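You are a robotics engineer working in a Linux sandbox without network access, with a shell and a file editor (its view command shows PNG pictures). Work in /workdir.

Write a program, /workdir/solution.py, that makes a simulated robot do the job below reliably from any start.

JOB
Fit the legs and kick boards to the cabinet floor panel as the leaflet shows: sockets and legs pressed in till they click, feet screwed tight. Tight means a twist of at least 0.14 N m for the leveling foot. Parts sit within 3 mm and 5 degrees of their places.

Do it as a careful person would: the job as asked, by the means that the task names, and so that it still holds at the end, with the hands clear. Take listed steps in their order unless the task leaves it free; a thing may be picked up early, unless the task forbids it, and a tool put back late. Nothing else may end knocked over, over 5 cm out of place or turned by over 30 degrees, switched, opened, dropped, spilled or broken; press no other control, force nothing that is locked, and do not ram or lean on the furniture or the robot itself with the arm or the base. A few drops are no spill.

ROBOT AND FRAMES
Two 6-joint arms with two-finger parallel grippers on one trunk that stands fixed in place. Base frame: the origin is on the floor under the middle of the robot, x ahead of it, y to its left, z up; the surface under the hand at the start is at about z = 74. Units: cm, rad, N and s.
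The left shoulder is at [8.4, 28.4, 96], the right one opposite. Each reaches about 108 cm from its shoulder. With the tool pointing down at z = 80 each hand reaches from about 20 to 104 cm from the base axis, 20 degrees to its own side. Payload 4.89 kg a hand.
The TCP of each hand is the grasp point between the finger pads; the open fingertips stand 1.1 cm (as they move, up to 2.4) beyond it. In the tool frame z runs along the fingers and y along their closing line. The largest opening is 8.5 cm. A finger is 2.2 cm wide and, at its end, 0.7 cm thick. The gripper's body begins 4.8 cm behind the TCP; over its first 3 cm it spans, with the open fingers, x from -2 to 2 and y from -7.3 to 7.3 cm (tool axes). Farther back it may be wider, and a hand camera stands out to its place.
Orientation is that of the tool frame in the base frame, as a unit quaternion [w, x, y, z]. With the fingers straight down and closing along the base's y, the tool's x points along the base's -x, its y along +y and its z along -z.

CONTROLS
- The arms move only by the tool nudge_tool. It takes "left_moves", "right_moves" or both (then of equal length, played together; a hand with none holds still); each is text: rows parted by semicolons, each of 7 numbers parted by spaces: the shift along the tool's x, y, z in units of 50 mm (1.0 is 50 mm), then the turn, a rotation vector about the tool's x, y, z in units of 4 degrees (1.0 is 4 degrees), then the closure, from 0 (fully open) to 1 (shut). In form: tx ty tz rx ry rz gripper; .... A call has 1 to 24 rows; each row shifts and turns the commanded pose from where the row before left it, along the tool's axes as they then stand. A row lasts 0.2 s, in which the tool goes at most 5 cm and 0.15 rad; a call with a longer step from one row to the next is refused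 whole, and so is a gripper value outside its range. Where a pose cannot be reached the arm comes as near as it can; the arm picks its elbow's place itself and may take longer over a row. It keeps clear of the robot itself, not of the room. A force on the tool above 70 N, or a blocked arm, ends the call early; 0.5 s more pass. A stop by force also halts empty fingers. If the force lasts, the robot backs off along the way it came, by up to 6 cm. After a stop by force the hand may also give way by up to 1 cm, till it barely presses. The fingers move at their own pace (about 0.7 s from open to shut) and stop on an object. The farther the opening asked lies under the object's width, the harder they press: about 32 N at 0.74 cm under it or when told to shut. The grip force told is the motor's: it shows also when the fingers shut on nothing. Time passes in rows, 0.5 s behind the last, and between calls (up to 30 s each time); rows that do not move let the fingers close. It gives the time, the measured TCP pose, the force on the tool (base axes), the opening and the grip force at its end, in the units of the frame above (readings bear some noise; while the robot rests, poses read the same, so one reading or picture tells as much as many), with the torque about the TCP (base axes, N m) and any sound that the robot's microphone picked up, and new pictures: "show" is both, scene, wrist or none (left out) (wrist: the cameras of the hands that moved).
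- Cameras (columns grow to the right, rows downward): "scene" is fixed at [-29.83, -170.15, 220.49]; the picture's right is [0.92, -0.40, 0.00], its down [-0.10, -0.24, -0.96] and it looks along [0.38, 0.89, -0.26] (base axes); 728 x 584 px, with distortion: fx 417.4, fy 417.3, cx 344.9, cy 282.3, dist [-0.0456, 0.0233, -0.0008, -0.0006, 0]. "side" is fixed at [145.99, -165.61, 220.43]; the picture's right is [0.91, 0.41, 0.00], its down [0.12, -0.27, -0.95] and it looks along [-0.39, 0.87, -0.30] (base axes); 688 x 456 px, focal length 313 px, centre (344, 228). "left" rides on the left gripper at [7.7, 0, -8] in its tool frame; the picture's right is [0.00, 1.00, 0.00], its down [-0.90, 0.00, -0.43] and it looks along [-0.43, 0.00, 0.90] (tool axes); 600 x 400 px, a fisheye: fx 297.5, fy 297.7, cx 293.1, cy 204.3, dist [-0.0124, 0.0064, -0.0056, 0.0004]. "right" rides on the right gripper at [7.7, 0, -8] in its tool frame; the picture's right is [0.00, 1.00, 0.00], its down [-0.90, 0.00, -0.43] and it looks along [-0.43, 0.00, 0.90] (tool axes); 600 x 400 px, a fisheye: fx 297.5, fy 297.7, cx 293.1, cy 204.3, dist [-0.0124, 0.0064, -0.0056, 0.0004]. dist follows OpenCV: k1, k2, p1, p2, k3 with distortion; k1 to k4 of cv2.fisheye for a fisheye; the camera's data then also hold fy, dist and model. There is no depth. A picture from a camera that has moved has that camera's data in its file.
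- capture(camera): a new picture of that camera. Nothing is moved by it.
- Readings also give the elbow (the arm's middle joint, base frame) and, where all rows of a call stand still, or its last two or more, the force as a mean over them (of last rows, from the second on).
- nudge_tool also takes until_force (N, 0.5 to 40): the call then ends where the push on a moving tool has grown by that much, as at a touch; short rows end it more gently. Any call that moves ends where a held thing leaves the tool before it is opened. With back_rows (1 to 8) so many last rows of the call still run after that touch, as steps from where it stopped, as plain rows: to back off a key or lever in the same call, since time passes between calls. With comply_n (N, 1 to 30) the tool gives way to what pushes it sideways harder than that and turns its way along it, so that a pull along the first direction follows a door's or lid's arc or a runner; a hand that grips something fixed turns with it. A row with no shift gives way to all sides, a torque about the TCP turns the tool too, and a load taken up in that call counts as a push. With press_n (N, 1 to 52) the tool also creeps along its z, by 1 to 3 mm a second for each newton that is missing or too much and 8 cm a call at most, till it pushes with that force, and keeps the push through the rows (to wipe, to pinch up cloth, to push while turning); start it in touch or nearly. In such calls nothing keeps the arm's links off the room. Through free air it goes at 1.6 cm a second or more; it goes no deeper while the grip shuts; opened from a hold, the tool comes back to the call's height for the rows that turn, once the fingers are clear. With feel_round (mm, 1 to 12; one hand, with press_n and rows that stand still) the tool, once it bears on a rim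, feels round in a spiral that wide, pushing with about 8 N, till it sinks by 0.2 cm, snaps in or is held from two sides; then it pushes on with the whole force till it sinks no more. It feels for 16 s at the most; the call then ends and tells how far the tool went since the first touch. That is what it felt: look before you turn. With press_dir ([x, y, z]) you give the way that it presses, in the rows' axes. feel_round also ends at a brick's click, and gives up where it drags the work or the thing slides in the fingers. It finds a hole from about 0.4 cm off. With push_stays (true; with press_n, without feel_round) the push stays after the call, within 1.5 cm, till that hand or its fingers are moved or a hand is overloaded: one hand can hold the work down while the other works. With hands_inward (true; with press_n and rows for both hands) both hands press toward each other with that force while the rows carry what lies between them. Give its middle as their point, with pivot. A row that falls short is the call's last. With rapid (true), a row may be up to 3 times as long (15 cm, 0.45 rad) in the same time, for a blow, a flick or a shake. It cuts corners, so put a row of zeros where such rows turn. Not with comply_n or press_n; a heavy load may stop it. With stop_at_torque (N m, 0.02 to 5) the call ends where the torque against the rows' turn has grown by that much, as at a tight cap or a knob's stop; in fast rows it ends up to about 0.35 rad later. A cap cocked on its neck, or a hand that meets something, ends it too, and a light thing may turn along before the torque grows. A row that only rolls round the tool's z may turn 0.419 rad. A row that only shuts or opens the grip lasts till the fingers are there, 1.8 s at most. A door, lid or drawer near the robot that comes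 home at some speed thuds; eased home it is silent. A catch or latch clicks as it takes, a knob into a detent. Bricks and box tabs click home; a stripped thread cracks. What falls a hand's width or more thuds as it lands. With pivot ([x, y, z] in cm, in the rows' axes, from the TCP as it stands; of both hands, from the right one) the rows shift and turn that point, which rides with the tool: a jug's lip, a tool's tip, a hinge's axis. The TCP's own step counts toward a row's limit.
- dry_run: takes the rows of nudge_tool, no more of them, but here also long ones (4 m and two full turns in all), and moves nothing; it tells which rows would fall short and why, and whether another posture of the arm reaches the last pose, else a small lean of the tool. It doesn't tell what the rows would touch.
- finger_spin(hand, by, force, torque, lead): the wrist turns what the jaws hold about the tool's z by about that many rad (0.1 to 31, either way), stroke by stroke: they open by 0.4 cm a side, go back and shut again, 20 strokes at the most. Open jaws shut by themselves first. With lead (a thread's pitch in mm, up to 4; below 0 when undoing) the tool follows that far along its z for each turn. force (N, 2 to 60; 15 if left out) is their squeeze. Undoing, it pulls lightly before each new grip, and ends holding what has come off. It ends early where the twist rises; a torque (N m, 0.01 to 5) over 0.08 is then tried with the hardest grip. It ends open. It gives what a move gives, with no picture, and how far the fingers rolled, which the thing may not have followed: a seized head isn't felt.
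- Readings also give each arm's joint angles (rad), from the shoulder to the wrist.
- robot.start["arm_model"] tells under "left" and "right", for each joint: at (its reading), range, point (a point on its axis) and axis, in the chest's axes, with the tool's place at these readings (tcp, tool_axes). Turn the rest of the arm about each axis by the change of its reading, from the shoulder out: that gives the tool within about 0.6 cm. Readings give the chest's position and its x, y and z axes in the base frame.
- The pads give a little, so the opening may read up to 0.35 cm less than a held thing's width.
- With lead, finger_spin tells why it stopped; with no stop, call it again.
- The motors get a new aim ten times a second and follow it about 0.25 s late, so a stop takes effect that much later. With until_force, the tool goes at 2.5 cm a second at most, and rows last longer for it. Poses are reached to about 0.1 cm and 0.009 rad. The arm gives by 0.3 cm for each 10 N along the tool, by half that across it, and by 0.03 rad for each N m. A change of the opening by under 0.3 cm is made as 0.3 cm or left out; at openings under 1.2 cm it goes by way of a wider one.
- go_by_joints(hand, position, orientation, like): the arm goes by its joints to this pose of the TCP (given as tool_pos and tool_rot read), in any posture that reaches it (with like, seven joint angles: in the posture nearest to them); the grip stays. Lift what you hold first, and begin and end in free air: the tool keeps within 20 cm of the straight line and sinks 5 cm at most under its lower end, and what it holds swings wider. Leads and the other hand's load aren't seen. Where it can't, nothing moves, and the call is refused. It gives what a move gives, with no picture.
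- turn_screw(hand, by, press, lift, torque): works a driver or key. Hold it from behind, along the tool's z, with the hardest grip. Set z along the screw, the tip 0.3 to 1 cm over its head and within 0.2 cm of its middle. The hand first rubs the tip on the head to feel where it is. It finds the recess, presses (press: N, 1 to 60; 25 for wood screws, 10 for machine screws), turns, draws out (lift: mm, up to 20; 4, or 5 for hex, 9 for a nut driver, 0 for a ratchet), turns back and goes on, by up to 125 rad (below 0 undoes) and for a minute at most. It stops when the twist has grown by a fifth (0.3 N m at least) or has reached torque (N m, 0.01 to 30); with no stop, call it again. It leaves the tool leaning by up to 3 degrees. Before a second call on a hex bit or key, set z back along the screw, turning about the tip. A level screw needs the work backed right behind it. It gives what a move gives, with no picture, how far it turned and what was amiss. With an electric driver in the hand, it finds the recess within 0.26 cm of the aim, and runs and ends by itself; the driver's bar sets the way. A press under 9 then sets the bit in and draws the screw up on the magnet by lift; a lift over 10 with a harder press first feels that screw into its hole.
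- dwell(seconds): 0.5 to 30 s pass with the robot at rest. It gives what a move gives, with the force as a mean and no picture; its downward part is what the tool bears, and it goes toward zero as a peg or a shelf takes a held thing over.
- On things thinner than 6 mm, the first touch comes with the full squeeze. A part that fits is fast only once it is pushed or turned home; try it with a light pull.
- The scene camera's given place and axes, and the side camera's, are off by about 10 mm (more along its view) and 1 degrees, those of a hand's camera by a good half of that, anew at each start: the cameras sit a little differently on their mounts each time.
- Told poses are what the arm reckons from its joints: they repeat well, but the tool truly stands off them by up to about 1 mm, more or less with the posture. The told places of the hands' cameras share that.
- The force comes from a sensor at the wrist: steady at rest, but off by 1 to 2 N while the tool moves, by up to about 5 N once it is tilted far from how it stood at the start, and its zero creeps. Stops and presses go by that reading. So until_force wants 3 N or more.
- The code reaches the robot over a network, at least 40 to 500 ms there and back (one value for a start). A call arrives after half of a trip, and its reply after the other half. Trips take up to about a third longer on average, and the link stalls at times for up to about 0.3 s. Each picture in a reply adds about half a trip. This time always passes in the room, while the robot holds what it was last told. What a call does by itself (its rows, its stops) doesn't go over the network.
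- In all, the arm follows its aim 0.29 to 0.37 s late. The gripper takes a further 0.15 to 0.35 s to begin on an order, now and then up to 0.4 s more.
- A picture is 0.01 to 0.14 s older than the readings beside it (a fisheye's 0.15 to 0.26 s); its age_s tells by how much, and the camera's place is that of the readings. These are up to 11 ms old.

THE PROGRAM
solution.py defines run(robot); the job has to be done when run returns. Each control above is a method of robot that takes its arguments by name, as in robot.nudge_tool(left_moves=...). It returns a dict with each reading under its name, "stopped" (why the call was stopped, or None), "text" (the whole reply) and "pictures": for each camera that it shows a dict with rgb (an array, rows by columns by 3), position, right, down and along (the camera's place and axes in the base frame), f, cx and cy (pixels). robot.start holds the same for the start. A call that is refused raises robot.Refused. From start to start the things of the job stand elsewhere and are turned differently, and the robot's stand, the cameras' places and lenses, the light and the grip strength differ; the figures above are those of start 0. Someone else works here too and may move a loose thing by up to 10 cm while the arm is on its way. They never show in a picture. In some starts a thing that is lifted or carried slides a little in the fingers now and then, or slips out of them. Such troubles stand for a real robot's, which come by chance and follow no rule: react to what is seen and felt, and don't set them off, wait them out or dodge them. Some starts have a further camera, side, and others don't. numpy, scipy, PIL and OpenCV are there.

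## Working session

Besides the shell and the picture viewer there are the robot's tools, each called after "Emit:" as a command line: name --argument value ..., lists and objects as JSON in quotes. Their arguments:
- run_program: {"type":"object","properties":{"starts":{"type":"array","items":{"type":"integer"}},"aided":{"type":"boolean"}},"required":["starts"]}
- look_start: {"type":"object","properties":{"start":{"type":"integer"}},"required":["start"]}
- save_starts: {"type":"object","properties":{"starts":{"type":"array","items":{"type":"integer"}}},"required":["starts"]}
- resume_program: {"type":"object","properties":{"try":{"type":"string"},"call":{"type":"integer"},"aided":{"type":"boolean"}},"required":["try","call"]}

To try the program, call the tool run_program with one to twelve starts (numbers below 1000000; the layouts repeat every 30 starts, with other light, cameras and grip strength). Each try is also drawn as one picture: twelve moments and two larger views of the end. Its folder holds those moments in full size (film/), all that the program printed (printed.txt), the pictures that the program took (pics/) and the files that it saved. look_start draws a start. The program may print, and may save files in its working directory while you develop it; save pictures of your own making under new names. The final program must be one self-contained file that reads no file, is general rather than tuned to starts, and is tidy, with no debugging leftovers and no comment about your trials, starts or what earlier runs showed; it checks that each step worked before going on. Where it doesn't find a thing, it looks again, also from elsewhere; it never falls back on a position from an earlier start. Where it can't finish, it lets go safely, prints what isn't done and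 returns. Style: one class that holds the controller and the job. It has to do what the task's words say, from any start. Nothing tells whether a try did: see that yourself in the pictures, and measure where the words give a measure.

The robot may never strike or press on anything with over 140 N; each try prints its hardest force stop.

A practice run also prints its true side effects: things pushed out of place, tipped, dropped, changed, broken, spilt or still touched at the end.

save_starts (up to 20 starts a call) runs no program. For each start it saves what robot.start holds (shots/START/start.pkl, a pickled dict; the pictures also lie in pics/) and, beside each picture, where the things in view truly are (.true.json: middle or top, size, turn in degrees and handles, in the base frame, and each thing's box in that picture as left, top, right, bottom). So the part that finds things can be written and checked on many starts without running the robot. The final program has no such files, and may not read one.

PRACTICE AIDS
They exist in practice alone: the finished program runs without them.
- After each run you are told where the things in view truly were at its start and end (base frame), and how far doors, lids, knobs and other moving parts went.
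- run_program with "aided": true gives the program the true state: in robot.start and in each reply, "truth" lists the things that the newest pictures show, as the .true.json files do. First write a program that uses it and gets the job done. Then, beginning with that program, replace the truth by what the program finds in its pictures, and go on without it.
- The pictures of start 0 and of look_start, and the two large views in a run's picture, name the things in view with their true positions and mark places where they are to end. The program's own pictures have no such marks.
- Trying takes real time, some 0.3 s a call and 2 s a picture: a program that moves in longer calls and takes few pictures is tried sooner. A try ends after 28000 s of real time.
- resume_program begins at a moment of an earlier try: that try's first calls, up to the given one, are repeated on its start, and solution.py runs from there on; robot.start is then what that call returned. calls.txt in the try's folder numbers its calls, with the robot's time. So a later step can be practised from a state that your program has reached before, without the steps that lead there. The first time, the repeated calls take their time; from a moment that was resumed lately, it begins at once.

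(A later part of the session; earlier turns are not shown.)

```bash
cd /workdir; cat dev/job/g_job.py | sed -n 1,520p
```

```text
# ------------------------------------------------------------------------------------ job

# Zones that the hands keep out of, from the panel's middle: other furniture stands beside the table.
KEEP_OUT = [box((-17, 70), (52, 110), (TABLE, 90)), box((15, 70), (58, 110), (90, 170)),
            box((-17, 70), (80, 110), (90, 170))]
NOT_YET_SEEN = [box((-30, 70), (-80, 80), (TABLE, 88)), box((20, 70), (-35, 35), (TABLE, 115))]
TABLE_TOP = box((52, 150), (-90, 90), (TABLE - 9, TABLE))
PARKED = {hand: frame((50, 45 * side, 108)) @ DOWN for hand, side in SIDE.items()}
OTHER_HAND = {"left": "right", "right": "left"}

# Where to look, from the panel's middle (ahead, to the hand's side), and from where (yaw, slant).
PANEL_VIEWS = ((0, 4, 75, 28), (0, 0, 0, 8), (0, 12, -85, 33))
SUPPLY_VIEWS = ((-15, 22, -35, 8), (12, 24, 0, 13), (0, 42, 0, 13), (3, 42, 80, 28), (-15, 34, 50, 12))
SUPPLIES = {"right": (RACK, (SIDE_BOARD, FRONT_BOARD), (LEG, CONNECTOR)), "left": (TRAY, (SOCKET, FOOT))}

# Offsets along and across the camera's view that are tried in turn when a part lands on a rim.
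OFFSETS = [(0, 0)] * 2 + [(sign * along, sign * across) for along, across in (
    (0.1, 0), (0, 0.08), (0.1, 0.08), (0.1, -0.08), (0.2, 0), (0, 0.17), (0.2, 0.1), (0.2, -0.1), (0.3, 0))
    for sign in (-1, 1)]
# The foot's thread in cm a turn; the twists in N m that count as tight, and as the end of the thread.
PITCH, TIGHT, HARD_STOP = 0.4, 0.23, 0.45
MOST_TROUBLES, MOST_TRIES = 25, 7


def make_steps():
    """The leaflet's steps. Each place has its pose on the panel, the height above it at which the
    part begins to enter, the force to try that with, and the height at which the hand lets go."""
    def spot(shape, pose, entry, probe, release=0.0):
        return Record(shape=shape, pose=pose, entry=entry, probe=probe, release=release,
                      part=None, done=False, tries=0)

    return [[spot(SOCKET, shift(x, y, 1.6), 1.2, 12) for x, y, _ in HOLES],
            [spot(LEG, shift(x, y, 5.6), 2.0, 5) for x, y, _ in HOLES],
            [spot(FRONT_BOARD, shift(-12.3, 1.335, 5.0) @ turn(Z, -90.0), 5.97, 3)],
            [spot(SIDE_BOARD, shift(1.36, -13.3, 5.0), 4.06, 3)],
            [spot(CONNECTOR, shift(-12.3, -13.3, 5.0), 8.16, 4, 4.0)],
            [spot(FOOT, shift(x, y, 9.9), 1.82, 5) for x, y, _ in HOLES]]


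def supplier(shape):
    """The hand on whose side parts of this shape are laid out."""
    return "left" if shape is SOCKET or shape is FOOT else "right"


class Assembler:
    """Drives one hand at a time, with the other parked. A step that fails raises RuntimeError."""

    def __init__(self, robot):
        self.robot, self.readings, self.clicked, self.pops = robot, robot.start, False, 0
        self.hand, self.held, self.opening = "left", None, 8.5
        self.aim = self.tool()
        self.cameras = {hand: Record(correction=np.eye(4), wood=np.array([220.0, 193, 137])) for hand in SIDE}
        self.room, self.surveyed = shift(82, -8, 0), False
        self.fixed, self.loose, self.snags = {}, [], []
        self.steps = make_steps()
        self.spots = sum(self.steps, [])

    # What is known of the room

    @property
    def panel(self):
        return self.fixed["panel"]

    def fixtures(self):
        return [thing for thing in self.fixed.values() if thing.shape is not LEAFLET]

    def fitted(self, but=None):
        return [Record(shape=spot.shape, pose=self.panel.pose @ spot.part)
                for spot in self.spots if spot.part is not None and spot is not but]

    def solids(self, but=None):
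        """The solids of all known things but one, for telling what hides what."""
        things = [*self.fixed.values(), *self.loose, *self.fitted(but)]
        return [solid for solid in solids_of([thing for thing in things if thing is not but])
                if solid.half.min() > 0.02]

    def scene(self, hand, but=None):
        """What a hand has to keep clear of: the ground, all other things, and grips that failed."""
        side = -SIDE[hand]
        things = [box((30, 58), sorted((37 * side, 66 * side)), (104, 150))]
        things += posed(KEEP_OUT + ([] if self.surveyed else NOT_YET_SEEN), self.room)
        solids = self.solids(but)
        flat = [solid.half[:2].min() > 10 and solid.pose[2, 2] > 0.9 for solid in solids]
        return Record(ground=[TABLE_TOP] + [solid for solid, low in zip(solids, flat) if low],
                      things=things + [solid for solid, low in zip(solids, flat) if not low], snags=self.snags)

    def needed(self, shape):
        return sum(spot.shape is shape and spot.part is None for spot in self.spots)

    def missing(self, shape):
        """How many parts of a shape are still needed and not known."""
        return max(0, self.needed(shape) - sum(thing.shape is shape for thing in self.loose))

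    def remember(self, shape, pose, score=1.0, inspected=False):
        """Adds a loose part. A leg's bore is the sum of the evidence for where its bore points."""
        self.loose.append(Record(shape=shape, pose=pose, score=score, inspected=inspected, doubted=False,
                                 bore=np.zeros(3)))
        return self.loose[-1]

    def update(self, thing, pose, views):
        """Notes the pose in which the views show a loose part, a leg with its bore end first."""
        if thing.shape is LEG:
            thing.bore += bore_evidence(pose, views, self.solids(thing)) * pose[:3, 2]
            pose = pose if thing.bore @ pose[:3, 2] >= 0 else unspun(LEG, pose @ DOWN)
        thing.pose = pose

    def forget(self, thing):
        self.loose = [other for other in self.loose if other is not thing]

    # Moving the hand

    def reading(self, name):
        return np.array(self.readings[f"{self.hand}_{name}"])

    def tool(self):
        return frame(self.reading("tool_pos"), Rotation.from_quat(np.roll(self.reading("tool_rot"), -1)).as_matrix())

    def bulk(self, but=None):
        """The opening, the scene and the load with which the hand moves now."""
        gap = self.held.width if self.held else self.opening
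        return gap, self.scene(self.hand, but), load_balls(self.held) if self.held else NO_LOAD

    def listen(self):
        """Notes the last call's sounds: a push fit snaps as it goes home, and pops as it comes out."""
        heard = " ".join(re.findall("^heard.*", self.readings["text"], re.MULTILINE))
        for sound in re.findall("snap|pop", heard):
            self.clicked = sound == "snap"
            self.pops = max(0, self.pops + (-1 if self.clicked else 1))

    def follow(self, poses, settle=2, **stops):
        """Leads the commanded pose through poses, one a row. Tells whether nothing stopped it."""
        poses = [self.aim, *poses, *[poses[-1]] * settle]
        closure = 1 if self.held else np.clip(1 - self.opening / 8.5, 0, 1)
        steps = [difference(np.eye(4), inverse(before) @ after) for before, after in zip(poses, poses[1:])]
        rows = [" ".join(f"{number:.5f}" for number in (*step[:3] / 5, *np.degrees(step[3:]) / 4, closure))
                for step in steps]
        stopped = None
        while rows and not stopped:
            self.readings = self.robot.nudge_tool(**{f"{self.hand}_moves": ";".join(rows[:24])}, **stops)
            rows, stopped = rows[24:], self.readings["stopped"]
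            self.listen()
        self.aim = self.tool() if stopped else poses[-1]
        if self.held and self.reading("finger_gap") < self.held.width - 0.7:
            name, self.held = self.held.shape.name, None
            raise RuntimeError(f"the {name} is not in the fingers")
        return not stopped

    def glide(self, pose, step=2.0, **stops):
        """A straight move that begins without load on the tool."""
        self.aim = self.tool()
        return self.follow(between(self.aim, pose, step), **stops)

    def feel(self, pose, step=0.5, force=5.0):
        """A straight move that ends at a touch. Tells how far short of the pose it ended."""
        self.glide(pose, step, until_force=force)
        return apart(self.tool(), pose)[0]

    def sink(self, depth, force, step=0.1):
        """Lowers the tool by about depth, or till it bears down with the force."""
        return self.glide(pressing(raised(self.tool(), -depth), force), step, until_force=force)

    def set_opening(self, opening):
        self.held, self.opening = None, min(opening, 8.5)
        self.follow([self.aim], 0)

    def travel(self, pose, opening=None):
        """Goes to a pose by a clear route, feeling its way down among the parts."""
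        self.aim = self.tool()
        gap, scene, load = self.bulk()
        opening = self.opening if opening is None or self.held else opening
        stretches = plan_route(self.hand, self.aim, pose, gap if self.held else max(gap, opening), scene, load)
        if stretches is None:
            raise RuntimeError("there is no clear route")
        up, across, down = stretches
        high = (down[:, 2, 3] > 88) | (len(down) == 1)
        arrived = len(up) == 1 and apart(self.aim, up[0])[0] < 0.1 or self.follow(up, 0)
        self.opening = opening
        arrived = arrived and self.follow([*across, across[-1], *down[high]])
        if arrived and not high.all():
            arrived = self.feel(pose) < 0.5
        if not arrived or apart(self.tool(), pose)[0] > 1:
            raise RuntimeError("the hand was stopped on its way")

    def park(self):
        if apart(self.tool(), PARKED[self.hand])[0] > 1:
            self.travel(PARKED[self.hand])

    def use(self, hand):
        if hand != self.hand:
            self.park()
            self.hand = hand
            self.aim, self.opening = self.tool(), float(self.reading("finger_gap"))

    # Looking

    def view(self, picture, tool, gap):
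        camera = self.cameras[self.hand]
        return make_view(picture, tool, gap, camera.correction, camera.wood)

    def look(self):
        picture = self.robot.capture(camera=self.hand)["pictures"][self.hand]
        return self.view(picture, self.tool(), float(self.reading("finger_gap")))

    def look_at(self, target, distance, azimuth, slant, lowest=94):
        """A list with a view of the target from about that direction; empty if there is none."""
        gap, scene, load = self.bulk()
        pose = plan_view(self.hand, np.array(target), distance, azimuth, slant, lowest,
                         gap if self.held else 8.5, scene, load)
        if pose is None:
            return []
        self.travel(pose, 8.5)
        return [self.look()]

    def look_round(self, table, twist=0):
        side, views = SIDE[self.hand], []
        for entry in table:
            ahead, aside, yaw, slant = entry
            middle = self.panel.pose if entry in PANEL_VIEWS else self.room
            target = (*middle[:2, 3] + (ahead, side * aside), TABLE + 1)
            views += self.look_at(target, 31, 180 - side * (yaw + twist), slant + abs(twist) / 4)
        return views

    def find_panel(self):
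        """Finds the panel roughly. The camera is not calibrated yet, so each view is taken by itself."""
        self.use("right")
        for target, azimuth in (((80, -8), 180), ((80, 12), 220), ((76, -28), 150), ((88, -5), 240)):
            for view in self.look_at((*target, TABLE), 42, azimuth, 18):
                self.cameras[self.hand].wood = likely_wood(view, shift(*target, TABLE + 2))
                views = [self.view(*view.shot)]
                found = search(PANEL, views, ((62, -35), (102, 25)))
                if found and outline_fit(PANEL, found[0].pose, views) > 0.5:
                    found[0].pose = max(found[0].pose @ turn(Z, np.array([0.0, 180.0])),
                                        key=lambda pose: agreement(PANEL, pose, views))
                    self.fixed["panel"], self.room = found[0], shift(*found[0].pose[:2, 3], 0)
                    return
        raise RuntimeError("the floor panel is not found")

    def calibrate_camera(self):
        """Finds how the hand's camera sits on its mount; gives the views that this took."""
        camera, views = self.cameras[self.hand], []
        for twist in (0, 30, -30):
            views += self.look_round(PANEL_VIEWS, twist)
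            fit = calibrate(views, self.panel.pose) or (twist and calibrate(views[-3:], self.panel.pose))
            if fit:
                camera.correction, self.panel.pose = fit
                camera.wood = np.median(colours([self.view(*view.shot) for view in views],
                                                place(self.panel.pose, PANEL.paints[0][1])), 0)
                return [self.view(*view.shot) for view in views]
        raise RuntimeError(f"the {self.hand} camera does not find the panel's holes")

    def supply_area(self, hand, wide=False):
        """The low and high corner of the hand's side of the table; if wide, with the panel's place."""
        corners = self.room[:2, 3] + np.array([(-32, -22 if wide else 8), (32, 62 + 6 * wide)]) * (1, SIDE[hand])
        return corners.min(0), corners.max(0)

    def find_fixed(self, shape, views, area):
        """Finds a holder or the leaflet. One that is known keeps its place unless another fits much better."""
        found, least = search(shape, views, area, wanted=3), 0.27
        if shape.name in self.fixed:
            least = max(least, 1.3 * agreement(shape, self.fixed[shape.name].pose, views))
        if found and found[0].score > least:
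            self.fixed[shape.name] = found[0]
        if shape.name not in self.fixed:
            raise RuntimeError(f"the {shape.name} is not found")

    def find_parts(self, shapes, views, area, spare=0):
        """Adds to the loose parts the best finds for the missing ones of these shapes, and so many spare."""
        counts = {shape.name: self.missing(shape) and self.missing(shape) + spare for shape in shapes}
        found, known = [], self.loose + self.fitted()
        for shape in shapes:
            if counts[shape.name]:
                others = self.solids() + solids_of(distinct(found, counts, 0.52, known))
                found += search(shape, views, area, self.fixtures(), others, counts[shape.name],
                                leaning=spare > 0 and shape.round)
        for thing in distinct(found, counts, 0.3, known):
            self.update(self.remember(thing.shape, thing.pose, thing.score), thing.pose, views)

    def inspect(self, thing):
        """Looks closely at a loose part from two sides or more. Tells whether it is there; if not, forgets it."""
        shape, others, views = thing.shape, self.solids(thing), []
        known = [other for other in self.loose if other.shape is not shape]
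        lying = 25 < lean(thing.pose[:3, 2]) < 155 and shape.size < 6
        azimuths = heading(thing.pose[:3, 2]) + np.array([0, 180]) if lying else np.array([120, 240])
        thing.inspected = False
        for twist, slant, least in ((0, 38, 0.45), (70, 38, 0.42), (10, 58, 0.36)):
            middle = thing.pose[:3, 3]
            for azimuth in azimuths + twist:
                views += self.look_at(middle, 14 + shape.size, azimuth, slant, 88)
            found = search(shape, views, (middle[:2] - 3.5, middle[:2] + 3.5), self.fixtures(), others, 1, twist > 0)
            kept = rated(shape, settle(shape, thing.pose, views, self.fixtures(), others), views, others)
            best = next(iter(distinct([kept, *found], {shape.name: 1}, 0, known)), None)
            if best and (best.score > least or outline_fit(shape, best.pose, views, others) > 0.65):
                self.update(thing, best.pose, views)
                thing.score, thing.inspected = best.score, True
                if shape is not LEG or np.linalg.norm(thing.bore) > 0.4:
                    break
        if not thing.inspected:
            self.forget(thing)
        return thing.inspected

    def survey(self, views, twist, wide=False):
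        """Finds the holder on the hand's side, and those of its parts that are not seen where they were."""
        holder, *groups = SUPPLIES[self.hand]
        views = views + self.look_round(SUPPLY_VIEWS, twist)
        area, middle = self.supply_area(self.hand), self.room[:2, 3]
        self.find_fixed(holder, views, (area[0] + 11 - 8 * wide, area[1] - 11 + 8 * wide))
        if "leaflet" not in self.fixed:
            self.find_fixed(LEAFLET, views, (middle + (18, -25), middle + (45, 25)))
            self.fixed["leaflet"].pose = slid_sideways(self.fixed["leaflet"], views)
        self.loose = [thing for thing in self.loose if supplier(thing.shape) != self.hand
                      or agreement(thing.shape, thing.pose, views, self.solids(thing)) > max(0.3, 0.8 * thing.score)]
        for group in groups:
            self.find_parts(group, views, self.supply_area(self.hand, wide))

    def confirm_parts(self, things=()):
        """Inspects these parts, or else those that were not seen clearly. Finds beyond need are dropped."""
        for thing in things or [thing for thing in self.loose if thing.score < 0.5]:
            sure = sum(other.shape is thing.shape and (other.inspected or other.score >= 0.5) and other is not thing
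                       for other in self.loose)
            if sure >= self.needed(thing.shape):
                self.forget(thing)
            elif not thing.inspected:
                self.use("left" if thing.pose[1, 3] > self.panel.pose[1, 3] else "right")
                self.inspect(thing)

    def find_missing(self, twist):
        """Looks from more directions, at last also across the table, while parts are missing."""
        self.confirm_parts()
        for more, across in ((50, False), (-50, False), (0, True)):
            for side, (_, *groups) in SUPPLIES.items():
                if any(self.missing(shape) for shape in sum(groups, ())):
                    self.use(OTHER_HAND[side] if across else side)
                    views = self.look_round(PANEL_VIEWS + SUPPLY_VIEWS, twist + more)
                    for group in groups:
                        self.find_parts(group, views, self.supply_area(self.hand, wide=True), spare=2)
                    self.confirm_parts()

    def find_things(self, twist):
        self.find_panel()
        for hand in ("right", "left"):
            self.use(hand)
            self.survey(self.calibrate_camera(), twist)
        self.surveyed = True
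        self.find_missing(twist)

    def look_again(self, shape, twist):
        """Surveys the panel and a shape's side of the table, where things are not as they were."""
        self.use(supplier(shape))
        views = self.look_round(PANEL_VIEWS, twist)
        self.sight_panel(views, wide=True)
        self.survey(views, twist, wide=True)
        self.find_missing(twist)

    def assembly(self):
        """The panel with what is fitted to it, as one shape."""
        parts = [(PANEL, np.eye(4))] + [(spot.shape, spot.part) for spot in self.spots if spot.done]
        whole = Record(**vars(PANEL))
        whole.solids = [solid for shape, pose in parts for solid in posed(shape.solids, pose)]
        order = np.random.default_rng(0).permutation(sum(len(shape.points) for shape, _ in parts))
        whole.points = np.concatenate([place(pose, shape.points) for shape, pose in parts])[order]
        whole.along, whole.normal = (np.concatenate([getattr(shape, name) @ pose[:3, :3].T for shape, pose in parts])[order]
                                     for name in ("along", "normal"))
        return whole

    def held_solids(self):
        return posed(self.held.shape.solids, self.tool() @ self.held.pose) if self.held else []

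    def sight_panel(self, views, wide=False):
        """Brings the panel's pose up to date; tells whether it was seen."""
        whole, others = self.assembly(), solids_of(self.loose) + self.held_solids()
        starts = [self.panel.pose]
        if wide:
            middle = self.panel.pose[:2, 3]
            starts += [thing.pose for thing in search(PANEL, views, (middle - 12, middle + 12))[:2]
                       if apart(thing.pose, self.panel.pose)[1] < 60]
        poses = [hunt(whole, start, views, [0.3, 0.3, 0.1, 0.15, 0.15, 1.2], others) for start in starts]
        score, pose = max(((outline_fit(whole, pose, views, others), pose) for pose in poses), key=lambda fit: fit[0])
        if score > 0.45:
            self.panel.pose = pose
        return score > 0.45

    def relocate_panel(self):
        """Looks for the panel from several sides, in case it was moved."""
        if not any(self.sight_panel(self.look_round(PANEL_VIEWS, twist), wide=True) for twist in (0, 35, -35)):
            raise RuntimeError("the floor panel is not found again")

    def sight_held(self, view):
        """Measures how the part lies in the fingers; tells whether that is about as it was thought."""
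        held, tool = self.held, self.tool()
        pads, length = shift(0, 0, fingertip(held.width) - 0.8), X if held.shape.size > 6 else Z

        def fit(slide, tilt, doubt, swing=0.0, along=0.0):
            start = tool @ pads @ turn(Y, swing) @ inverse(pads) @ held.pose @ frame(along * length)
            pose = hunt(held.shape, start, [view], [slide, 0.08, slide, 1.0, tilt, 0.6], axes=tool[:3, :3])
            return Record(pose=pose, score=outline_fit(held.shape, pose, [view]) - doubt)

        fits = [fit(0.12, 1.2, 0), fit(0.3, 4, 0.02), fit(0.8, 12, 0.05)]
        if max(each.score for each in fits) < 0.56:
            slides = np.arange(1.5, held.shape.size - 1, 1.5)
            fits += [fit(0.6, 12, 0.08, along=along) for along in (*slides, *-slides)]
        if max(each.score for each in fits) < 0.42:
            fits += [fit(0.8, 12, 0.1, swing) for swing in np.arange(30.0, 360, 30)]
        best = max(fits, key=lambda fit: fit.score)
        distance, degrees = apart(best.pose, tool @ held.pose)
        if best.score > 0.35:
            held.pose = inverse(tool) @ best.pose
        return best.score > 0.35 and distance < 3.5 and degrees < 30

    def sight_part(self, spot, views):
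        """Measures how a part stands at its place; tells whether it is there."""
        shape, others = spot.shape, self.solids(spot)
        goal = self.panel.pose @ spot.pose
        poses = [refine(shape, raised(goal, height), views, [0.15, 0.15, 0.4, 1.5, 1.5, 1], others)
                 for height in np.arange(0, spot.entry, 0.6)]
        score, pose = max(((agreement(shape, pose, views, others), pose) for pose in poses), key=lambda fit: fit[0])
        spot.part = inverse(self.panel.pose) @ pose if score > 0.4 else None
        return score > 0.4

    # Taking and leaving parts

    def best_plan(self, things, target, limit=25.0):
        best = None
        for margin in (2.0, 1.0):
            for hand, thing in product((self.hand, OTHER_HAND[self.hand]), things):
                extra = (hand != self.hand) * 0.6 + (2 - margin)
                now = self.tool() if hand == self.hand else PARKED[hand]
                plan = plan_transfer(hand, now, thing, target, self.scene(hand, thing), margin, limit - extra)
                if plan:
                    best, limit = plan, plan.cost + extra
            if limit < 5:
                break
        return best

    def stopovers(self, spot, but=None):
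        """Where a part can be set down on its way to the spot, with the costs of going on from there."""
        shape, goal = spot.shape, self.panel.pose @ spot.pose
        poses = resting_places(shape, self.fixtures(), self.scene(self.hand, but))
        onward = np.min([(least_costs(hand, shape, poses) + least_costs(hand, shape, goal[None])
                          + shape.grips.unhandy).min(1) for hand in SIDE], 0)
        return Record(poses=poses, costs=np.minimum(onward, 12) + 4, final=False, rise=LIFT)

    def candidates(self, shape):
        """The loose parts of a shape, upright ones first; but only those on the panel, if there are any."""
        things = sorted((thing for thing in self.loose if thing.shape is shape), key=lambda thing: lean(thing.pose[:3, 2]))
        return [thing for thing in things if ground([self.panel], thing.pose[None, :3, 3])[0] > TABLE] or things

    def choose(self, spot):
        """The best way to bring a loose part to the spot, or else to a better position for that."""
        things, goal = self.candidates(spot.shape), raised(self.panel.pose @ spot.pose, spot.release)
        direct = self.best_plan(things, Record(poses=goal[None], costs=np.zeros(1), final=True,
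                                               rise=spot.entry - spot.release + 2.5))
        if direct and direct.cost < 9:
            return direct
        return (self.best_plan(things, self.stopovers(spot), direct.cost if direct else 35.0) or direct
                or self.best_plan(things[:1], self.stopovers(spot, things[0]), 35.0))

    def take(self, plan):
        """Grips a part after a last look. Tells whether it did; if not, the plan is out of date."""
        thing, shape, expected = plan.thing, plan.thing.shape, plan.thing.pose
        self.use(plan.hand)
        self.travel(plan.pick @ shift(0, 0, -STAND_OFF), plan.opening)
        views, others = [self.look()], self.solids(thing)
        pose = hunt(shape, expected, views, [0.4, 0.4, 0.08, 1.5, 1.5, 4], others)
        if outline_fit(shape, pose, views, others) > 0.42:
            self.update(thing, pose, views)
        elif not thing.doubted:
            thing.doubted = True
            if not self.inspect(thing):
                raise RuntimeError(f"the {shape.name} is not where it was")
            return False
        distance, degrees = apart(expected, thing.pose)
        if distance > 0.6 or degrees > 8:
            return False
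        tool = thing.pose @ inverse(expected) @ plan.pick
        self.snags.append(tool)
        self.glide(tool @ shift(0, 0, 1 - STAND_OFF))
        if self.feel(tool) > 0.3:
            raise RuntimeError(f"the fingers met something beside the {shape.name}")
        self.forget(thing)
        self.held = Record(shape=shape, pose=inverse(self.tool()) @ thing.pose, width=plan.width,
                           opening=plan.opening, origin=thing.pose, entered=False)
        self.follow([self.aim], 1)
        if self.reading("finger_gap") > plan.width + 0.5:
            self.set_opening(plan.opening)
            raise RuntimeError(f"the {shape.name} is gripped askew")
        self.snags.pop()
        if shape.size > 6 and not self.sight_held(self.look()) and not thing.doubted:
            self.remember(shape, self.tool() @ self.held.pose).doubted = True
            self.let_go()
        return self.held is not None

    def let_go(self):
        self.aim = self.tool()
        self.set_opening(self.held.opening if self.held else self.opening)
        self.glide(self.tool() @ shift(0, 0, -STAND_OFF), 1.0)

    def put_down(self, goal):
        """Sets the held part down in a resting pose."""
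        held = self.held
        self.travel(raised(goal, 3) @ inverse(held.pose))
        self.sight_held(self.look())
        self.glide(raised(goal, 1.5) @ inverse(held.pose))
        self.feel(raised(goal, -0.3) @ inverse(held.pose), 0.15, 3.0)
        self.remember(held.shape, goal, inspected=lean(goal[:3, 2]) < 5).bore += 0.2 * goal[:3, 2]
        self.let_go()

    def put_aside(self):
        """Sets the held part down at the handiest free place, or else where it came from."""
        held = self.held
        self.glide(raised(self.tool(), 2))
        self.relocate_panel()
        goals = resting_places(held.shape, self.fixtures(), self.scene(self.hand))
        goals = (goals[:, None] @ held.shape.twins).reshape(-1, 4, 4)
        tools = goals @ inverse(held.pose)
        costs = (handling_costs(self.hand, tools, held.width, held.opening, LIFT, self.scene(self.hand))
                 + roll_costs(self.hand, self.tool()[None], tools)[0])
        self.put_down(goals[costs.argmin()] if np.isfinite(costs).any() else held.origin)
```

```bash
cd /workdir; cat dev/job/g_job.py | sed -n 520,900p
```

```text
    def drag(self, things):
        """Slides one of the things out of its tight place, under the shut fingertips."""
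        for thing, hand in product(things, (self.hand, OTHER_HAND[self.hand])):
            way = plan_drag(hand, thing, self.scene(hand, thing), self.fixtures())
            if way is not None:
                tool, offset = way
                self.use(hand)
                self.travel(raised(tool, LIFT), 0.0)
                self.snags.append(tool)
                self.feel(raised(tool, -0.6), 0.2, 4.0)
                start = self.tool()
                self.follow([pressing(start, 10)])
                self.follow(between(self.aim, moved(self.aim, offset), 0.5), until_force=15)
                thing.pose, thing.inspected = moved(thing.pose, (self.tool() - start)[:3, 3] * (1, 1, 0)), False
                self.glide(raised(self.tool(), LIFT), 1.0)
                return self.inspect(thing)
        self.forget(things[0])
        raise RuntimeError(f"no {things[0].shape.name} can be gripped where it lies")

    def fetch(self, spot):
        """Ends with a part for the spot in the hand; gives the pose in which it is to go there."""
        for _ in range(12):
            things = self.candidates(spot.shape)
            if not things:
                raise RuntimeError(f"no {spot.shape.name} is found")
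            plan = self.choose(spot)
            if plan is None and not all(thing.inspected for thing in things):
                self.confirm_parts(things)
            elif plan is None:
                self.drag(things)
            elif not plan.thing.inspected and (lean(plan.thing.pose[:3, 2]) > 40 or spot.shape is CONNECTOR):
                self.use(plan.hand)
                self.inspect(plan.thing)
            elif self.take(plan):
                self.glide(raised(self.tool(), LIFT), 0.6)
                if plan.final:
                    return raised(plan.goal, -spot.release)
                self.put_down(plan.goal)
        raise RuntimeError(f"the {spot.shape.name} cannot be taken")

    # Fitting parts

    def hover(self, spot, goal):
        """Holds the part beside its place, where the camera shows both; gives that view."""
        tool = goal @ inverse(self.held.pose)
        away = -goal[:3, 1] if spot.shape.size > 6 else -unit(tool[:3, 0] * (1, 1, 0))
        poses = np.array([moved(tool, aside * away + (spot.entry + height) * Z)
                          for aside in (4.5, 3, -4.5, 0) for height in (2.5, 4.5)])
        free = (leeway(self.hand, poses, *self.bulk()) > [1, 1, 0.03]).all(-1)
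        self.travel(poses[free.argmax() if free.any() else -2])
        return self.look()

    def aim_by_sight(self, spot, goal):
        """Measures the held part and the panel; gives the pose that the part has to reach."""
        on_panel = inverse(self.panel.pose) @ goal
        view = self.hover(spot, goal)
        if not self.sight_held(view):
            raise RuntimeError(f"the {spot.shape.name} lies badly in the fingers")
        if not self.sight_panel([view]):
            self.relocate_panel()
            view = self.hover(spot, self.panel.pose @ on_panel)
            self.sight_held(view)
            self.sight_panel([view])
        goal = self.panel.pose @ on_panel
        if spot.shape is CONNECTOR:
            goal = moved(goal, self.boards_offset(view, goal))
        return nearest_twin(spot.shape, goal, self.tool() @ self.held.pose)

    def boards_offset(self, view, corner):
        """How far the boards' ends, which have some play, lie from the corner given."""
        offset = np.zeros(3)
        for spot in self.spots:
            if spot.shape.size > 6:
                pose = refine(spot.shape, self.panel.pose @ spot.pose, [view], [0.1, 0.1, 0.02, 0.3, 0.05, 0.4],
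                              self.solids(spot) + self.held_solids(), (3, 2, 1.5, 1.2))
                offset -= pose[:3, 1] * place(inverse(pose), corner[None, :3, 3] + 4 * Z)[0, 1]
        return offset

    def height_above(self, goal):
        return (self.tool() @ self.held.pose - goal)[2, 3]

    def line_up(self, goal):
        """Brings the held part's lower end to where it is in goal; tells whether it was there already.

        The part's tilt is left alone: turning the wrist to and fro would stir up its backlash.
        """
        shape, pose = self.held.shape, self.tool() @ self.held.pose
        wanted = goal[:3, 3] + Z * (shape.points[:, 2].min() if shape.size < 6 else 0)
        tip = place(pose @ inverse(goal), wanted[None])[0]
        yaw = 0.0 if shape.round else np.degrees(difference(pose, goal)[5])
        if np.linalg.norm((wanted - tip) * (1, 1, 0.3)) < 0.035 and abs(yaw) < 0.12:
            return True
        self.glide(frame(wanted) @ turn(Z, yaw) @ frame(-tip) @ self.tool(), 1.0)
        return False

    def approach(self, spot, goal):
        """Brings the held part upright over its place; but first up, if it has slid down in the fingers."""
        if self.height_above(goal) < spot.entry + 1.8:
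            self.glide(raised(self.tool(), spot.entry + 2.5 - self.height_above(goal)))
        self.glide(raised(goal, spot.entry + 1.8) @ inverse(self.held.pose))
        self.line_up(raised(goal, spot.entry + 1.0))

    def enter(self, spot, goal):
        """Tries gently to lower the held part past the rim of its place; tells whether it went."""
        for _ in range(3):
            if self.line_up(raised(goal, spot.entry + 0.4)):
                break
        inside = spot.entry - (0.35 if spot.shape.round else 0.8)
        for _ in range(2):
            self.sink(self.height_above(goal) - inside + 0.2, spot.probe, 0.08)
            if self.height_above(goal) < inside:
                return True
        self.glide(raised(self.tool(), spot.entry + 1.0 - self.height_above(goal)))
        return False

    def insert(self, spot, goal):
        """Leads the held part into its place till it touches; gives the pose of its seat."""
        self.clicked = False
        for number, (along, across) in enumerate(OFFSETS):
            if number == 6:
                on_panel = inverse(self.panel.pose) @ goal
                self.relocate_panel()
                goal = self.panel.pose @ on_panel
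            if number < 2 or number % 4 == 2:
                goal = self.aim_by_sight(spot, goal)
                self.approach(spot, goal)
            ahead = unit((self.tool() @ (self.held.pose[:, 3] - [*CAMERA, 1]))[:3] * (1, 1, 0))
            seat = moved(goal, along * ahead + across * np.cross(Z, ahead))
            if self.enter(spot, seat):
                spot.part, self.held.entered = spot.pose, True
                return seat
        raise RuntimeError(f"the {spot.shape.name} does not enter its place")

    def press(self, forces, floor):
        """Bears down ever harder till there is a click, or the tool has sunk to the floor's height."""
        zero = self.reading("contact_force")[2]
        for force in forces:
            lacking = force + zero - self.reading("contact_force")[2]
            if lacking > 3 and not self.clicked and self.tool()[2, 3] > floor:
                self.sink(self.tool()[2, 3] - floor, min(lacking, force))
        return self.clicked

    def handiest(self, tools, gap, rise, but=None):
        """Changes to a hand that reaches one of the tool poses, and gives the best pose; or None."""
        for hand in (self.hand, OTHER_HAND[self.hand]):
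            costs = handling_costs(hand, tools, gap, gap, rise, self.scene(hand, but))
            if np.isfinite(costs).any():
                self.use(hand)
                return tools[(costs + roll_costs(hand, self.tool()[None], tools)[0]).argmin()]
        return None

    def push_home(self, spot):
        """Pushes a part that stands in its place down with the fingertips; tells whether it is home."""
        shape = spot.shape
        gap = {"socket": 3.0, "leg": 1.6}.get(shape.name, 0.0)
        middle = shape.rings[:, 0].mean() if shape.size > 6 else 0
        top = self.panel.pose @ spot.pose @ shift(middle, 0, shape.points[:, 2].max())
        tilts = np.arange(-40.0, 41, 10)[:, None]
        tools = (top @ LEG.twins @ turn(Y, tilts) @ DOWN @ shift(np.sign(tilts), 0, -fingertip(gap))).reshape(-1, 4, 4)
        height = spot.part[2, 3] - spot.pose[2, 3] + 2.5
        over = self.handiest(raised(tools, 0.4), gap, height, spot)
        if over is None:
            raise RuntimeError(f"the fingertips do not reach the {shape.name}")
        self.travel(raised(over, height), gap)
        self.clicked, home = False, over[2, 3] - 0.4
        self.feel(raised(over, -0.9), 0.3, 8.0)
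        clicked = self.press((25, 33, 40) if shape.round else (14,), home - 0.5)
        above = self.tool()[2, 3] - home
        self.glide(raised(self.tool(), 5))
        return clicked or -0.4 < above < 0.3

    def square_up(self, spot):
        """Nudges the connector's outer faces true with the fingertips' sides, since it has play in its slots."""
        gap, fingers = 1.0, turn(Y, -np.arange(10.0, 51, 10))[:, None] @ shift(-1.1, 0, 0)
        fingers = (fingers @ turn(Z, np.array([0.0, 180.0])) @ DOWN @ shift(0, 0, -fingertip(gap))).reshape(-1, 4, 4)
        for face in (shift(-0.95, 0.85, 0.5), shift(0.85, -0.95, 0.5) @ turn(Z, 90.0)):
            face = self.panel.pose @ spot.pose @ face
            beside = self.handiest(face @ shift(-1.2, 0, 0) @ fingers, gap, 6)
            if beside is not None:
                self.travel(beside, gap)
                self.feel(moved(beside, 1.3 * face[:3, 0]), 0.1, 6.0)
                self.glide(beside, 0.4)

    def arc(self, spot, axis, step):
        """Poses so many degrees apart on a clockwise turn about an axis, as far as the arm can go."""
        angles = np.arange(1, 330 // abs(step)) * step
        poses = axis @ turn(Z, -angles) @ inverse(axis) @ self.aim
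        if self.held:
            poses = raised(poses, -PITCH * angles / 360)
        free = (leeway(self.hand, poses, *self.bulk(spot)[:2]) > [0.1, 0.1, 0.04]).all(-1)
        return poses[:np.argmin([*free, False])]

    def twist(self, axis):
        """The torque with which the hand turns the foot about its axis, with the sensor's zero in it."""
        lever = (self.tool() - axis)[:3, 3] / 100
        return self.reading("wrist_torque")[2] + np.cross(lever, self.reading("contact_force"))[2]

    def tighten(self, spot, axis, zero):
        """Turns the foot on in small steps; tells whether it came up hard against the leg."""
        for pose in self.arc(spot, axis, 2.0)[:16]:
            self.follow([pose])
            if self.twist(axis) - zero > HARD_STOP:
                return True
        return False

    def stroke(self, spot, axis, near_the_end):
        """Turns the foot till it stops or the arm can go no farther. Tells how far it sank."""
        step, torque = (4.0, 0.12) if near_the_end else (7.5, 0.3)
        start, zero, poses = self.tool(), self.twist(axis), self.arc(spot, axis, step)
        most = PITCH * len(poses) * step / 360
        while len(poses) and not self.follow(raised(poses, -0.12), stop_at_torque=torque):
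            poses = [] if self.tighten(spot, axis, zero) else self.arc(spot, axis, step)
        return min((start - self.tool())[2, 3], most)

    def screw_in(self, spot, seat):
        """Turns the held foot in, stroke by stroke; tells whether it ends right down and tight."""
        held, height, self.aim = self.held, self.height_above(seat), self.tool()
        axis, seated = frame((self.aim @ held.pose)[:3, 3]), self.aim[2, 3] - height
        for _ in range(40):
            height -= self.stroke(spot, axis, height < 0.6)
            loaded = self.twist(axis)
            self.set_opening(held.width + 1.2)
            tight = loaded - self.twist(axis) > TIGHT
            self.follow([raised(self.aim, seated + height - self.aim[2, 3])], 0)
            back = self.arc(spot, axis, -7.5)
            if tight or not len(back):
                break
            self.follow(back)
            self.held = held
            self.follow([self.aim], 1)
        self.let_go()
        return tight and height < 0.35

    def secure(self, spot, seat):
        """Brings a part that has entered its place right home; tells whether that was felt or heard."""
        shape = spot.shape
        if shape is FOOT:
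            self.sink(0.6, 4)
            return self.screw_in(spot, seat)
        if shape.round:
            home = self.press((28, 34, 40), self.tool()[2, 3] - self.height_above(seat) - 0.3)
        else:
            for step in (0.25, 0.1, 0.1):
                if self.height_above(seat) > spot.release + 0.05:
                    self.sink(self.height_above(seat) - spot.release - (step > 0.2) * 0.6, 5, step)
            home = self.height_above(seat) < 0.2
        self.let_go()
        return home

    def take_hold(self, spot, pose, target):
        """Grips the part that stands in a spot, in a way that suits the target; gives the plan."""
        part, spot.part = spot.part, None
        thing = self.remember(spot.shape, pose, inspected=True)
        thing.doubted = True
        try:
            for _ in range(3):
                plan = self.best_plan([thing], target, 35.0)
                if plan and self.take(plan):
                    return plan
            raise RuntimeError(f"the {spot.shape.name} cannot be gripped in its place")
        finally:
            self.forget(thing)
            spot.part = None if self.held else part

    def look_at_spot(self, spot):
        return self.look_at((self.panel.pose @ spot.pose)[:3, 3] + 2 * Z, 17 + spot.shape.size, 180, 35, 90)

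    def mend(self, spot):
        """Looks at a part whose state is not known, and pushes or screws it home if it is there."""
        views = self.look_at_spot(spot)
        if not self.sight_panel(views):
            self.relocate_panel()
            views = self.look_at_spot(spot)
        if not self.sight_part(spot, views):
            raise RuntimeError(f"the {spot.shape.name} is not at its place")
        seat, pose = self.panel.pose @ spot.pose, self.panel.pose @ spot.part
        if spot.shape is LEG and bore_evidence(pose, views, self.solids(spot)) < -0.3:
            plan = self.take_hold(spot, pose @ DOWN, self.stopovers(spot))
            self.glide(raised(self.tool(), LIFT), 0.6)
            self.put_down(plan.goal)
            raise RuntimeError("the leg was upside down")
        if spot.shape is FOOT:
            self.take_hold(spot, pose, Record(poses=seat[None], costs=np.zeros(1), final=True, rise=2))
            spot.part, self.held.entered = spot.pose, True
            return self.screw_in(spot, seat) and self.push_home(spot)
        home = self.push_home(spot)
        if home and spot.shape is CONNECTOR:
            self.square_up(spot)
        return home and self.sight_part(spot, self.look_at_spot(spot))

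    def fit(self, spot):
        spot.tries += 1
        home = False
        if spot.part is None:
            if spot.tries > 1:
                self.look_again(spot.shape, (0, 35, -35)[(spot.tries + 1) % 3])
            home = self.secure(spot, self.insert(spot, self.fetch(spot)))
        if not (home or self.mend(spot)):
            raise RuntimeError(f"the {spot.shape.name} is not home")
        spot.part, spot.done = spot.pose, True

    # The whole job

    def next_spot(self):
        """The open place of the earliest unfinished step that lies farthest from its hand's arm.

        If something has popped out, the top part of each stack has to be pushed home again.
        """
        def distance(spot):
            return np.linalg.norm((self.panel.pose @ spot.pose)[:3, 3] - PAN_AXIS * (1, SIDE[supplier(spot.shape)], 1))

        for stack in zip(self.steps[-1], self.steps[1], self.steps[0]) if self.pops else ():
            next((spot for spot in stack if spot.part is not None), stack[0]).done = False
        self.pops = 0
        for step in self.steps:
            if not all(spot.done for spot in step):
                return max((spot for spot in step if not spot.done), key=distance)
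        return None

    def free_the_hand(self):
        """After trouble: leaves what is held in a safe place and draws the hand back."""
        if self.held and not self.held.entered:
            self.put_aside()
        elif self.held or self.tool()[2, 3] < 88:
            self.let_go()

    def work(self, troubles):
        if troubles:
            self.free_the_hand()
        if not self.surveyed:
            self.find_things((0, 35, -35)[troubles % 3])
        while spot := self.next_spot():
            self.fit(spot)
        self.park()

    def do_job(self):
        for troubles in range(MOST_TROUBLES):
            try:
                return self.work(troubles)
            except (RuntimeError, self.robot.Refused) as trouble:
                print(f"Trouble: {trouble}.")
            if any(spot.tries >= MOST_TRIES and not spot.done for spot in self.spots):
                break
        for tidy_up in (self.free_the_hand, self.park):
            with suppress(RuntimeError, self.robot.Refused):
                tidy_up()
        print("Not done:", ", ".join(spot.shape.name for spot in self.spots if not spot.done) or "parking the hand")


def run(robot):
    Assembler(robot).do_job()
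```

```bash
cd /workdir; cat dev/job/e_search.py; cat dev/t51.py; cat dev/top.py
```

```text
# --------------------------------------------------------------------------------- search

def view_weight(view, shape, centres, others):
    """How much a view counts for things at these places: less from afar, little if covered."""
    eye = view.camera[:3, 3]
    distance = np.linalg.norm(centres - eye, axis=-1)
    weight = np.clip(1.6 - distance / (35 + shape.size), 0, 1)
    if shape.size < 6:
        weight = weight * (distance < 50) * ~hidden(others, centres + Z * 0.5, eye, shrink=0.1)
    return weight, distance


def colour_fit(shape, poses, views, weights, spots=None):
    """How well each pose's colours agree with the views, from 0 to 1."""
    fit = 1
    for ranges, points in shape.paints[:spots]:
        points, total, count = place(poses, points[:spots]), 0, 0.15
        for view, (weight, _) in zip(views, weights):
            index = pixel_index(view, project(view, points))
            tone = view.tone[index]
            excess = np.min([(((tone - np.clip(tone, *limits)) / np.float32([0.3, 0.04, 0.1])) ** 2).sum(-1)
                             for limits in np.float32(ranges)], 0)
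            usable = view.usable.flat[index]
            total = total + weight * (usable * np.exp(-excess)).mean(-1)
            count = count + weight * usable.mean(-1)
        fit = fit * total / count
    return fit


def edge_fit(shape, poses, views, weights, count, slack):
    """The share of each pose's outline that lies within about slack (cm) of an edge."""
    total, seen = np.zeros(len(poses)), np.full(len(poses), 0.3)
    for view, (weight, distance) in zip(views, weights):
        for chunk in np.array_split(np.flatnonzero(weight), 1 + len(poses) * count // 60000):
            some = poses[chunk]
            eyes = ((view.camera[:3, 3] - some[:, :3, 3])[:, None] @ some[:, :3, :3])[:, 0]
            samples = shape.sights[(np.rint(5 * unit(eyes)).astype(int) + 5) @ (121, 11, 1), :count]
            miss, usable = edge_distance(view, place(some, shape.points[samples]),
                                         shape.along[samples] @ some[:, :3, :3].swapaxes(1, 2))
            tolerance = np.maximum(1.5, slack * view.focal[0] / distance[chunk])[:, None]
            total[chunk] += weight[chunk] * (usable / (1 + (miss / tolerance) ** 2) ** 2).mean(1)
            seen[chunk] += weight[chunk] * usable.mean(1)
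    return total / seen


def outline_fit(shape, pose, views, others=()):
    """The share of a pose's visible outline that lies on edges in the views."""
    total, seen = 0, 0.1
    for view in views:
        points, along, share = outline(view, shape, pose, others)
        if len(points) > 5:
            share *= view_weight(view, shape, pose[None, :3, 3], others)[0][0]
            total += share * (1 / (1 + (edge_distance(view, points, along)[0] / 2) ** 2) ** 2).mean()
            seen += share
    return total / seen


def agreement(shape, pose, views, others=()):
    """How well a pose agrees with the views in outline and colour, from 0 to 1."""
    weights = [view_weight(view, shape, pose[None, :3, 3], others) for view in views]
    return outline_fit(shape, pose, views, others) * min(1, 0.3 + colour_fit(shape, pose[None], views, weights)[0])


def ground(fixtures, points):
    """The height of the table, or of the flat thing on it, under each point."""
    height = np.full(points.shape[:-1], TABLE)
    for thing in fixtures:
        slab = posed(thing.shape.solids[:1], thing.pose)[0]
        inside = (np.abs(local(slab, points)) < slab.half)[..., :2].all(-1)
        height[inside] = TABLE + 2 * slab.half[2]
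    return height


def rated(shape, pose, views, others):
    """A thing at a pose, with a score for its agreement that is less if it floats or is sunk in.

    A stem that is sunk in may stand in a hole, and costs little.
    """
    points = place(pose, shape.points)
    height = np.where(points[:, 0] > TABLE_EDGE, points[:, 2] - TABLE, np.abs(points[:, 2] - TABLE)).min()
    gap, body_gap = (min(height, clearance(others, some).min()) for some in (points, place(pose, shape.body)))
    unlikely = np.clip(max(gap, -body_gap) - 0.35, 0.06 * (gap < -0.35), 0.4)
    return Record(shape=shape, pose=pose, score=agreement(shape, pose, views, others) * (1 - unlikely))


def unspun(shape, pose):
    """A round thing's pose, turned about its own axis till its y axis is level."""
    if not shape.round:
        return pose
    return frame(pose[:3, 3]) @ turn(Z, heading(pose[:3, 2])) @ turn(Y, lean(pose[:3, 2]))


def settle(shape, pose, views, fixtures, others):
    """Fits a pose to the views; where it is nearly at rest on the ground, fits it so."""
    pose = unspun(shape, refine(shape, pose, views, [0.5, 0.5, 0.4, 6, 6, 8], others, (3, 2, 1.5, 1.5)))
    floor = ground(fixtures, pose[None, :3, 3])[0]
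    for rest in shape.rests:
        level = np.cross(pose[:3, :3] @ rest[2, :3], Z)
        rise = floor + rest[2, 3] - pose[2, 3]
        if pose[2, :3] @ rest[2, :3] > 0.95 and abs(rise) < 0.7:
            resting = refine(shape, varied(pose, np.r_[0, 0, rise, level]), views,
                             [0.5, 0.5, 0.04, 0.2, 0.2, 8], others, (2, 1.5, 1.2))
            if agreement(shape, resting, views, others) > 0.94 * agreement(shape, pose, views, others):
                return unspun(shape, resting)
    return pose


def best_spread(poses, scores, count, cell, each):
    """The best poses, with no more than so many in any cell of the table."""
    order = np.argsort(-scores)[:40 * count]
    taken, chosen = {}, []
    for index, key in zip(order, map(tuple, np.floor(poses[order, :2, 3] / cell))):
        taken[key] = taken.get(key, 0) + 1
        if taken[key] <= each and scores[index] > 0:
            chosen.append(index)
    return poses[chosen[:count]]


def search(shape, views, area, fixtures=(), others=(), wanted=1, leaning=False):
    """Likely poses of a shape within an area (low and high corner), best first, with scores."""
    def rate(poses, count, slack):
        weights = [view_weight(view, shape, poses[:, :3, 3], others) for view in views]
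        sunk = -np.minimum(clearance(filled, place(poses, shape.body[:24])).min(1),
                           3 * clearance(filled, poses[:, :3, 3]))
        return (edge_fit(shape, poses, views, weights, count, slack) * np.clip(1.3 + slack - sunk, 0, 1)
                * np.minimum(1, 0.3 + colour_fit(shape, poses, views, weights)))

    filled = [Record(**{**vars(solid), "bore": 0}) for solid in others]
    step = np.clip(shape.size / 5, 0.7, 1.4)
    places = np.mgrid[area[0][0]:area[1][0]:step, area[0][1]:area[1][1]:step, 0:1].reshape(3, -1).T
    places[:, 2] = ground(fixtures, places)
    pool = []
    for rest in shape.rests + shape.leanings * leaning:
        upright = shape.round and abs(rest[2, 2]) > 0.99
        turned = turn(Z, np.linspace(0, 360, 1 if upright else int(5 * shape.size / step), False)) @ rest
        centres = places + rest[2, 3] * Z
        weights = [view_weight(view, shape, centres, others) for view in views]
        likely = ((colour_fit(shape, frame(centres, rest[:3, :3]), views, weights, 1) > 0.3)
                  & (clearance(filled, centres + 0.7 * Z) > 0.3))
        poses = moved(turned[None], places[likely, None]).reshape(-1, 4, 4)
        weights = [[np.repeat(value[likely], len(turned)) for value in pair] for pair in weights]
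        scores = edge_fit(shape, poses, views, weights, 14, 0.9 * step)
        if shape.size > 6:
            scores *= colour_fit(shape, poses, views, weights)
        poses = poses[np.argsort(-scores)[:2500]]
        pool.append(best_spread(poses, rate(poses, 48, 0.7 * step), 25 + 10 * wanted, 3, 5))
    poses, random = np.concatenate(pool), np.random.default_rng(0)
    free = 1 if fixtures else 0
    for scale in (0.5, 0.45, 0.35, 0.25, 0.2, 0.15, 0.1):
        count = max(20, 1500 // (1 + len(poses)))
        changes = random.normal(size=(len(poses), count, 6)) * scale * step
        changes[..., 3:] = 1.2 * changes[..., 3:] / shape.radii @ poses[:, :3, :3].swapaxes(1, 2)
        changes[:, 0] = 0
        tried = varied(poses[:, None], changes * [1, 1, free, free, free, 1])
        scores = rate(tried.reshape(-1, 4, 4), 48, 1.2 * scale * step).reshape(-1, count)
        poses = best_spread(tried[np.arange(len(poses)), scores.argmax(1)], scores.max(1),
                            max(6 + 5 * wanted, int(0.6 * len(poses))), 3, 8)
    poses = best_spread(poses, rate(poses, 64, 0.1), 3 + 4 * wanted, 3, 3)
    if free:
        poses = [*poses, *best_spread(poses, rate(poses, 64, 0.1), 1 + 2 * wanted, 3, 1) @ shape.upturned]
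    found = [rated(shape, settle(shape, pose, views, fixtures, others), views, others) for pose in poses]
    return sorted(found, key=lambda thing: -thing.score)


def slid_sideways(thing, views):
    """The best pose along a flat thing's y axis, for one whose printed lines look like its edges."""
    poses = thing.pose @ shift(0, np.arange(-24, 24, 0.25), 0)
    weights = [view_weight(view, thing.shape, poses[:, :3, 3], ()) for view in views]
    poses = best_spread(poses, edge_fit(thing.shape, poses, views, weights, 64, 0.2), 6, 3, 1)
    return max((settle(thing.shape, pose, views, (), ()) for pose in [thing.pose, *poses]),
               key=lambda pose: outline_fit(thing.shape, pose, views))


def solids_of(things):
    return [solid for thing in things for solid in posed(thing.shape.solids, thing.pose)]


def distinct(found, counts, least, known):
    """The best finds that stand neither in each other nor in known things, up to so many of each shape."""
    kept = []
    for thing in sorted(found, key=lambda thing: -thing.score):
        room, inside = (clearance(solids_of(kept + known), place(thing.pose, points))
                        for points in (thing.shape.points[:200], thing.shape.paints[0][1]))
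        if (thing.score > least and (room < 0.05).mean() < 0.15 and inside.min() > 0
                and sum(other.shape is thing.shape for other in kept) < counts[thing.shape.name]):
            kept.append(thing)
    return kept


def bore_evidence(pose, views, others):
    """Above zero if the views show a leg's dark bore at the end where the pose has it, else below."""
    ring = turn(Z, np.arange(0, 360, 30.0))[:, :3, 0]
    evidence = 0
    for view, end in product(views, (1, -1)):
        points = place(pose, np.r_[0.25 * ring, 0.6 * ring, 1.25 * ring] + end * 4.25 * Z)
        eye, index = view.camera[:3, 3], pixel_index(view, project(view, points))
        facing = end * unit(eye - points[0]) @ pose[:3, 2]
        if facing > 0.3 and view.usable.flat[index].all() and hidden(others, points, eye, 0.1).mean() < 0.2:
            shade = np.median(view.tone[index[24:], 0]) - np.percentile(view.tone[index[:24], 0], 15)
            sharpness = facing * 25 / np.linalg.norm(eye - points[0])
            evidence += end * sharpness ** 2 * np.clip((shade - 0.4) / 0.25, -1, 2)
    return evidence
from top import *
d='../runs/030_start184'; a=load_state(d+'/st_0381_frontboard.pkl'); V=views_of(d,a,381,397); sh=FRONT_BOARD
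t=search(sh,V,((58,-21),(66,-13)),a.fixtures(),a.solids())[0]; P=place(t.pose,sh.points); print(pstr(t.pose),t.score,P[:,2].min(),clearance(a.solids(),P).min(),P[P[:,2].argmin()])
d='../runs/028_start159'; a=load_state(d+'/st_0084_socket.pkl'); V=views_of(d,a,84,101); sh=SOCKET; print(len(V),a.hand,a.supply_area('left',True))
for area in (((70,-15),(78,-7)),a.supply_area('left',True)):
  for t in search(sh,V,area,a.fixtures(),a.solids())[:8]: print(pstr(t.pose),round(t.score,2))
  print()
import sys; sys.path.insert(0,'/workdir/dev')
from harness import *
def topview(a,box=(52,112,-66,16),k=8,extra=()):
    xs=np.arange(box[1],box[0],-1/k); ys=np.arange(box[3],box[2],-1/k)
    P=np.stack(np.meshgrid(xs,ys,indexing='ij'),-1)
    H=np.full(P.shape[:2],74.)
    for s in a.solids():
        ext=np.abs(s.pose[:3,:3])@s.half; c=s.pose[:3,3]
        m=(np.abs(P-c[:2])<ext[:2]).all(-1)
        if not m.any(): continue
        zs=np.arange(c[2]-ext[2],min(c[2]+ext[2],90)+.01,.1)
        for z in zs:
            ins=clearance([s],np.c_[P[m],np.full(m.sum(),z)])<0.03
            h=H[m]; h[ins]=np.maximum(h[ins],z); H[m]=h
    im=cv2.applyColorMap(np.clip((H-74)/11*255,0,255).astype('uint8'),cv2.COLORMAP_TURBO)
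    for p,r in extra: cv2.circle(im,(int((box[3]-p[1])*k),int((box[1]-p[0])*k)),int(r*k),(255,255,255),1)
    return im
def records(d):
    f=open(d+'/calls.pkl','rb')
    while True:
        try: yield pickle.load(f)
        except EOFError: return
def views_of(d,a,lo,hi,hand=None):
    last=None; out=[]
    for n,(name,kw,r) in enumerate(records(d)):
        if n>hi: break
        if name!='capture': last=r
        elif n>=lo and hand in(None,kw['camera']):
            a.hand=kw['camera']; a.readings=last; v=a.view(r['pictures'][a.hand],a.tool(),float(a.reading('finger_gap'))); v.n=n; out.append(v)
    return out
if __name__=='__main__':
    L=[topview(load_state(f)) for f in sys.argv[1:]]
    while len(L)%2: L.append(L[0]*0)
    cv2.imwrite('/workdir/view/a.png',np.vstack([np.hstack(L[i:i+2]) for i in range(0,len(L),2)]))
```

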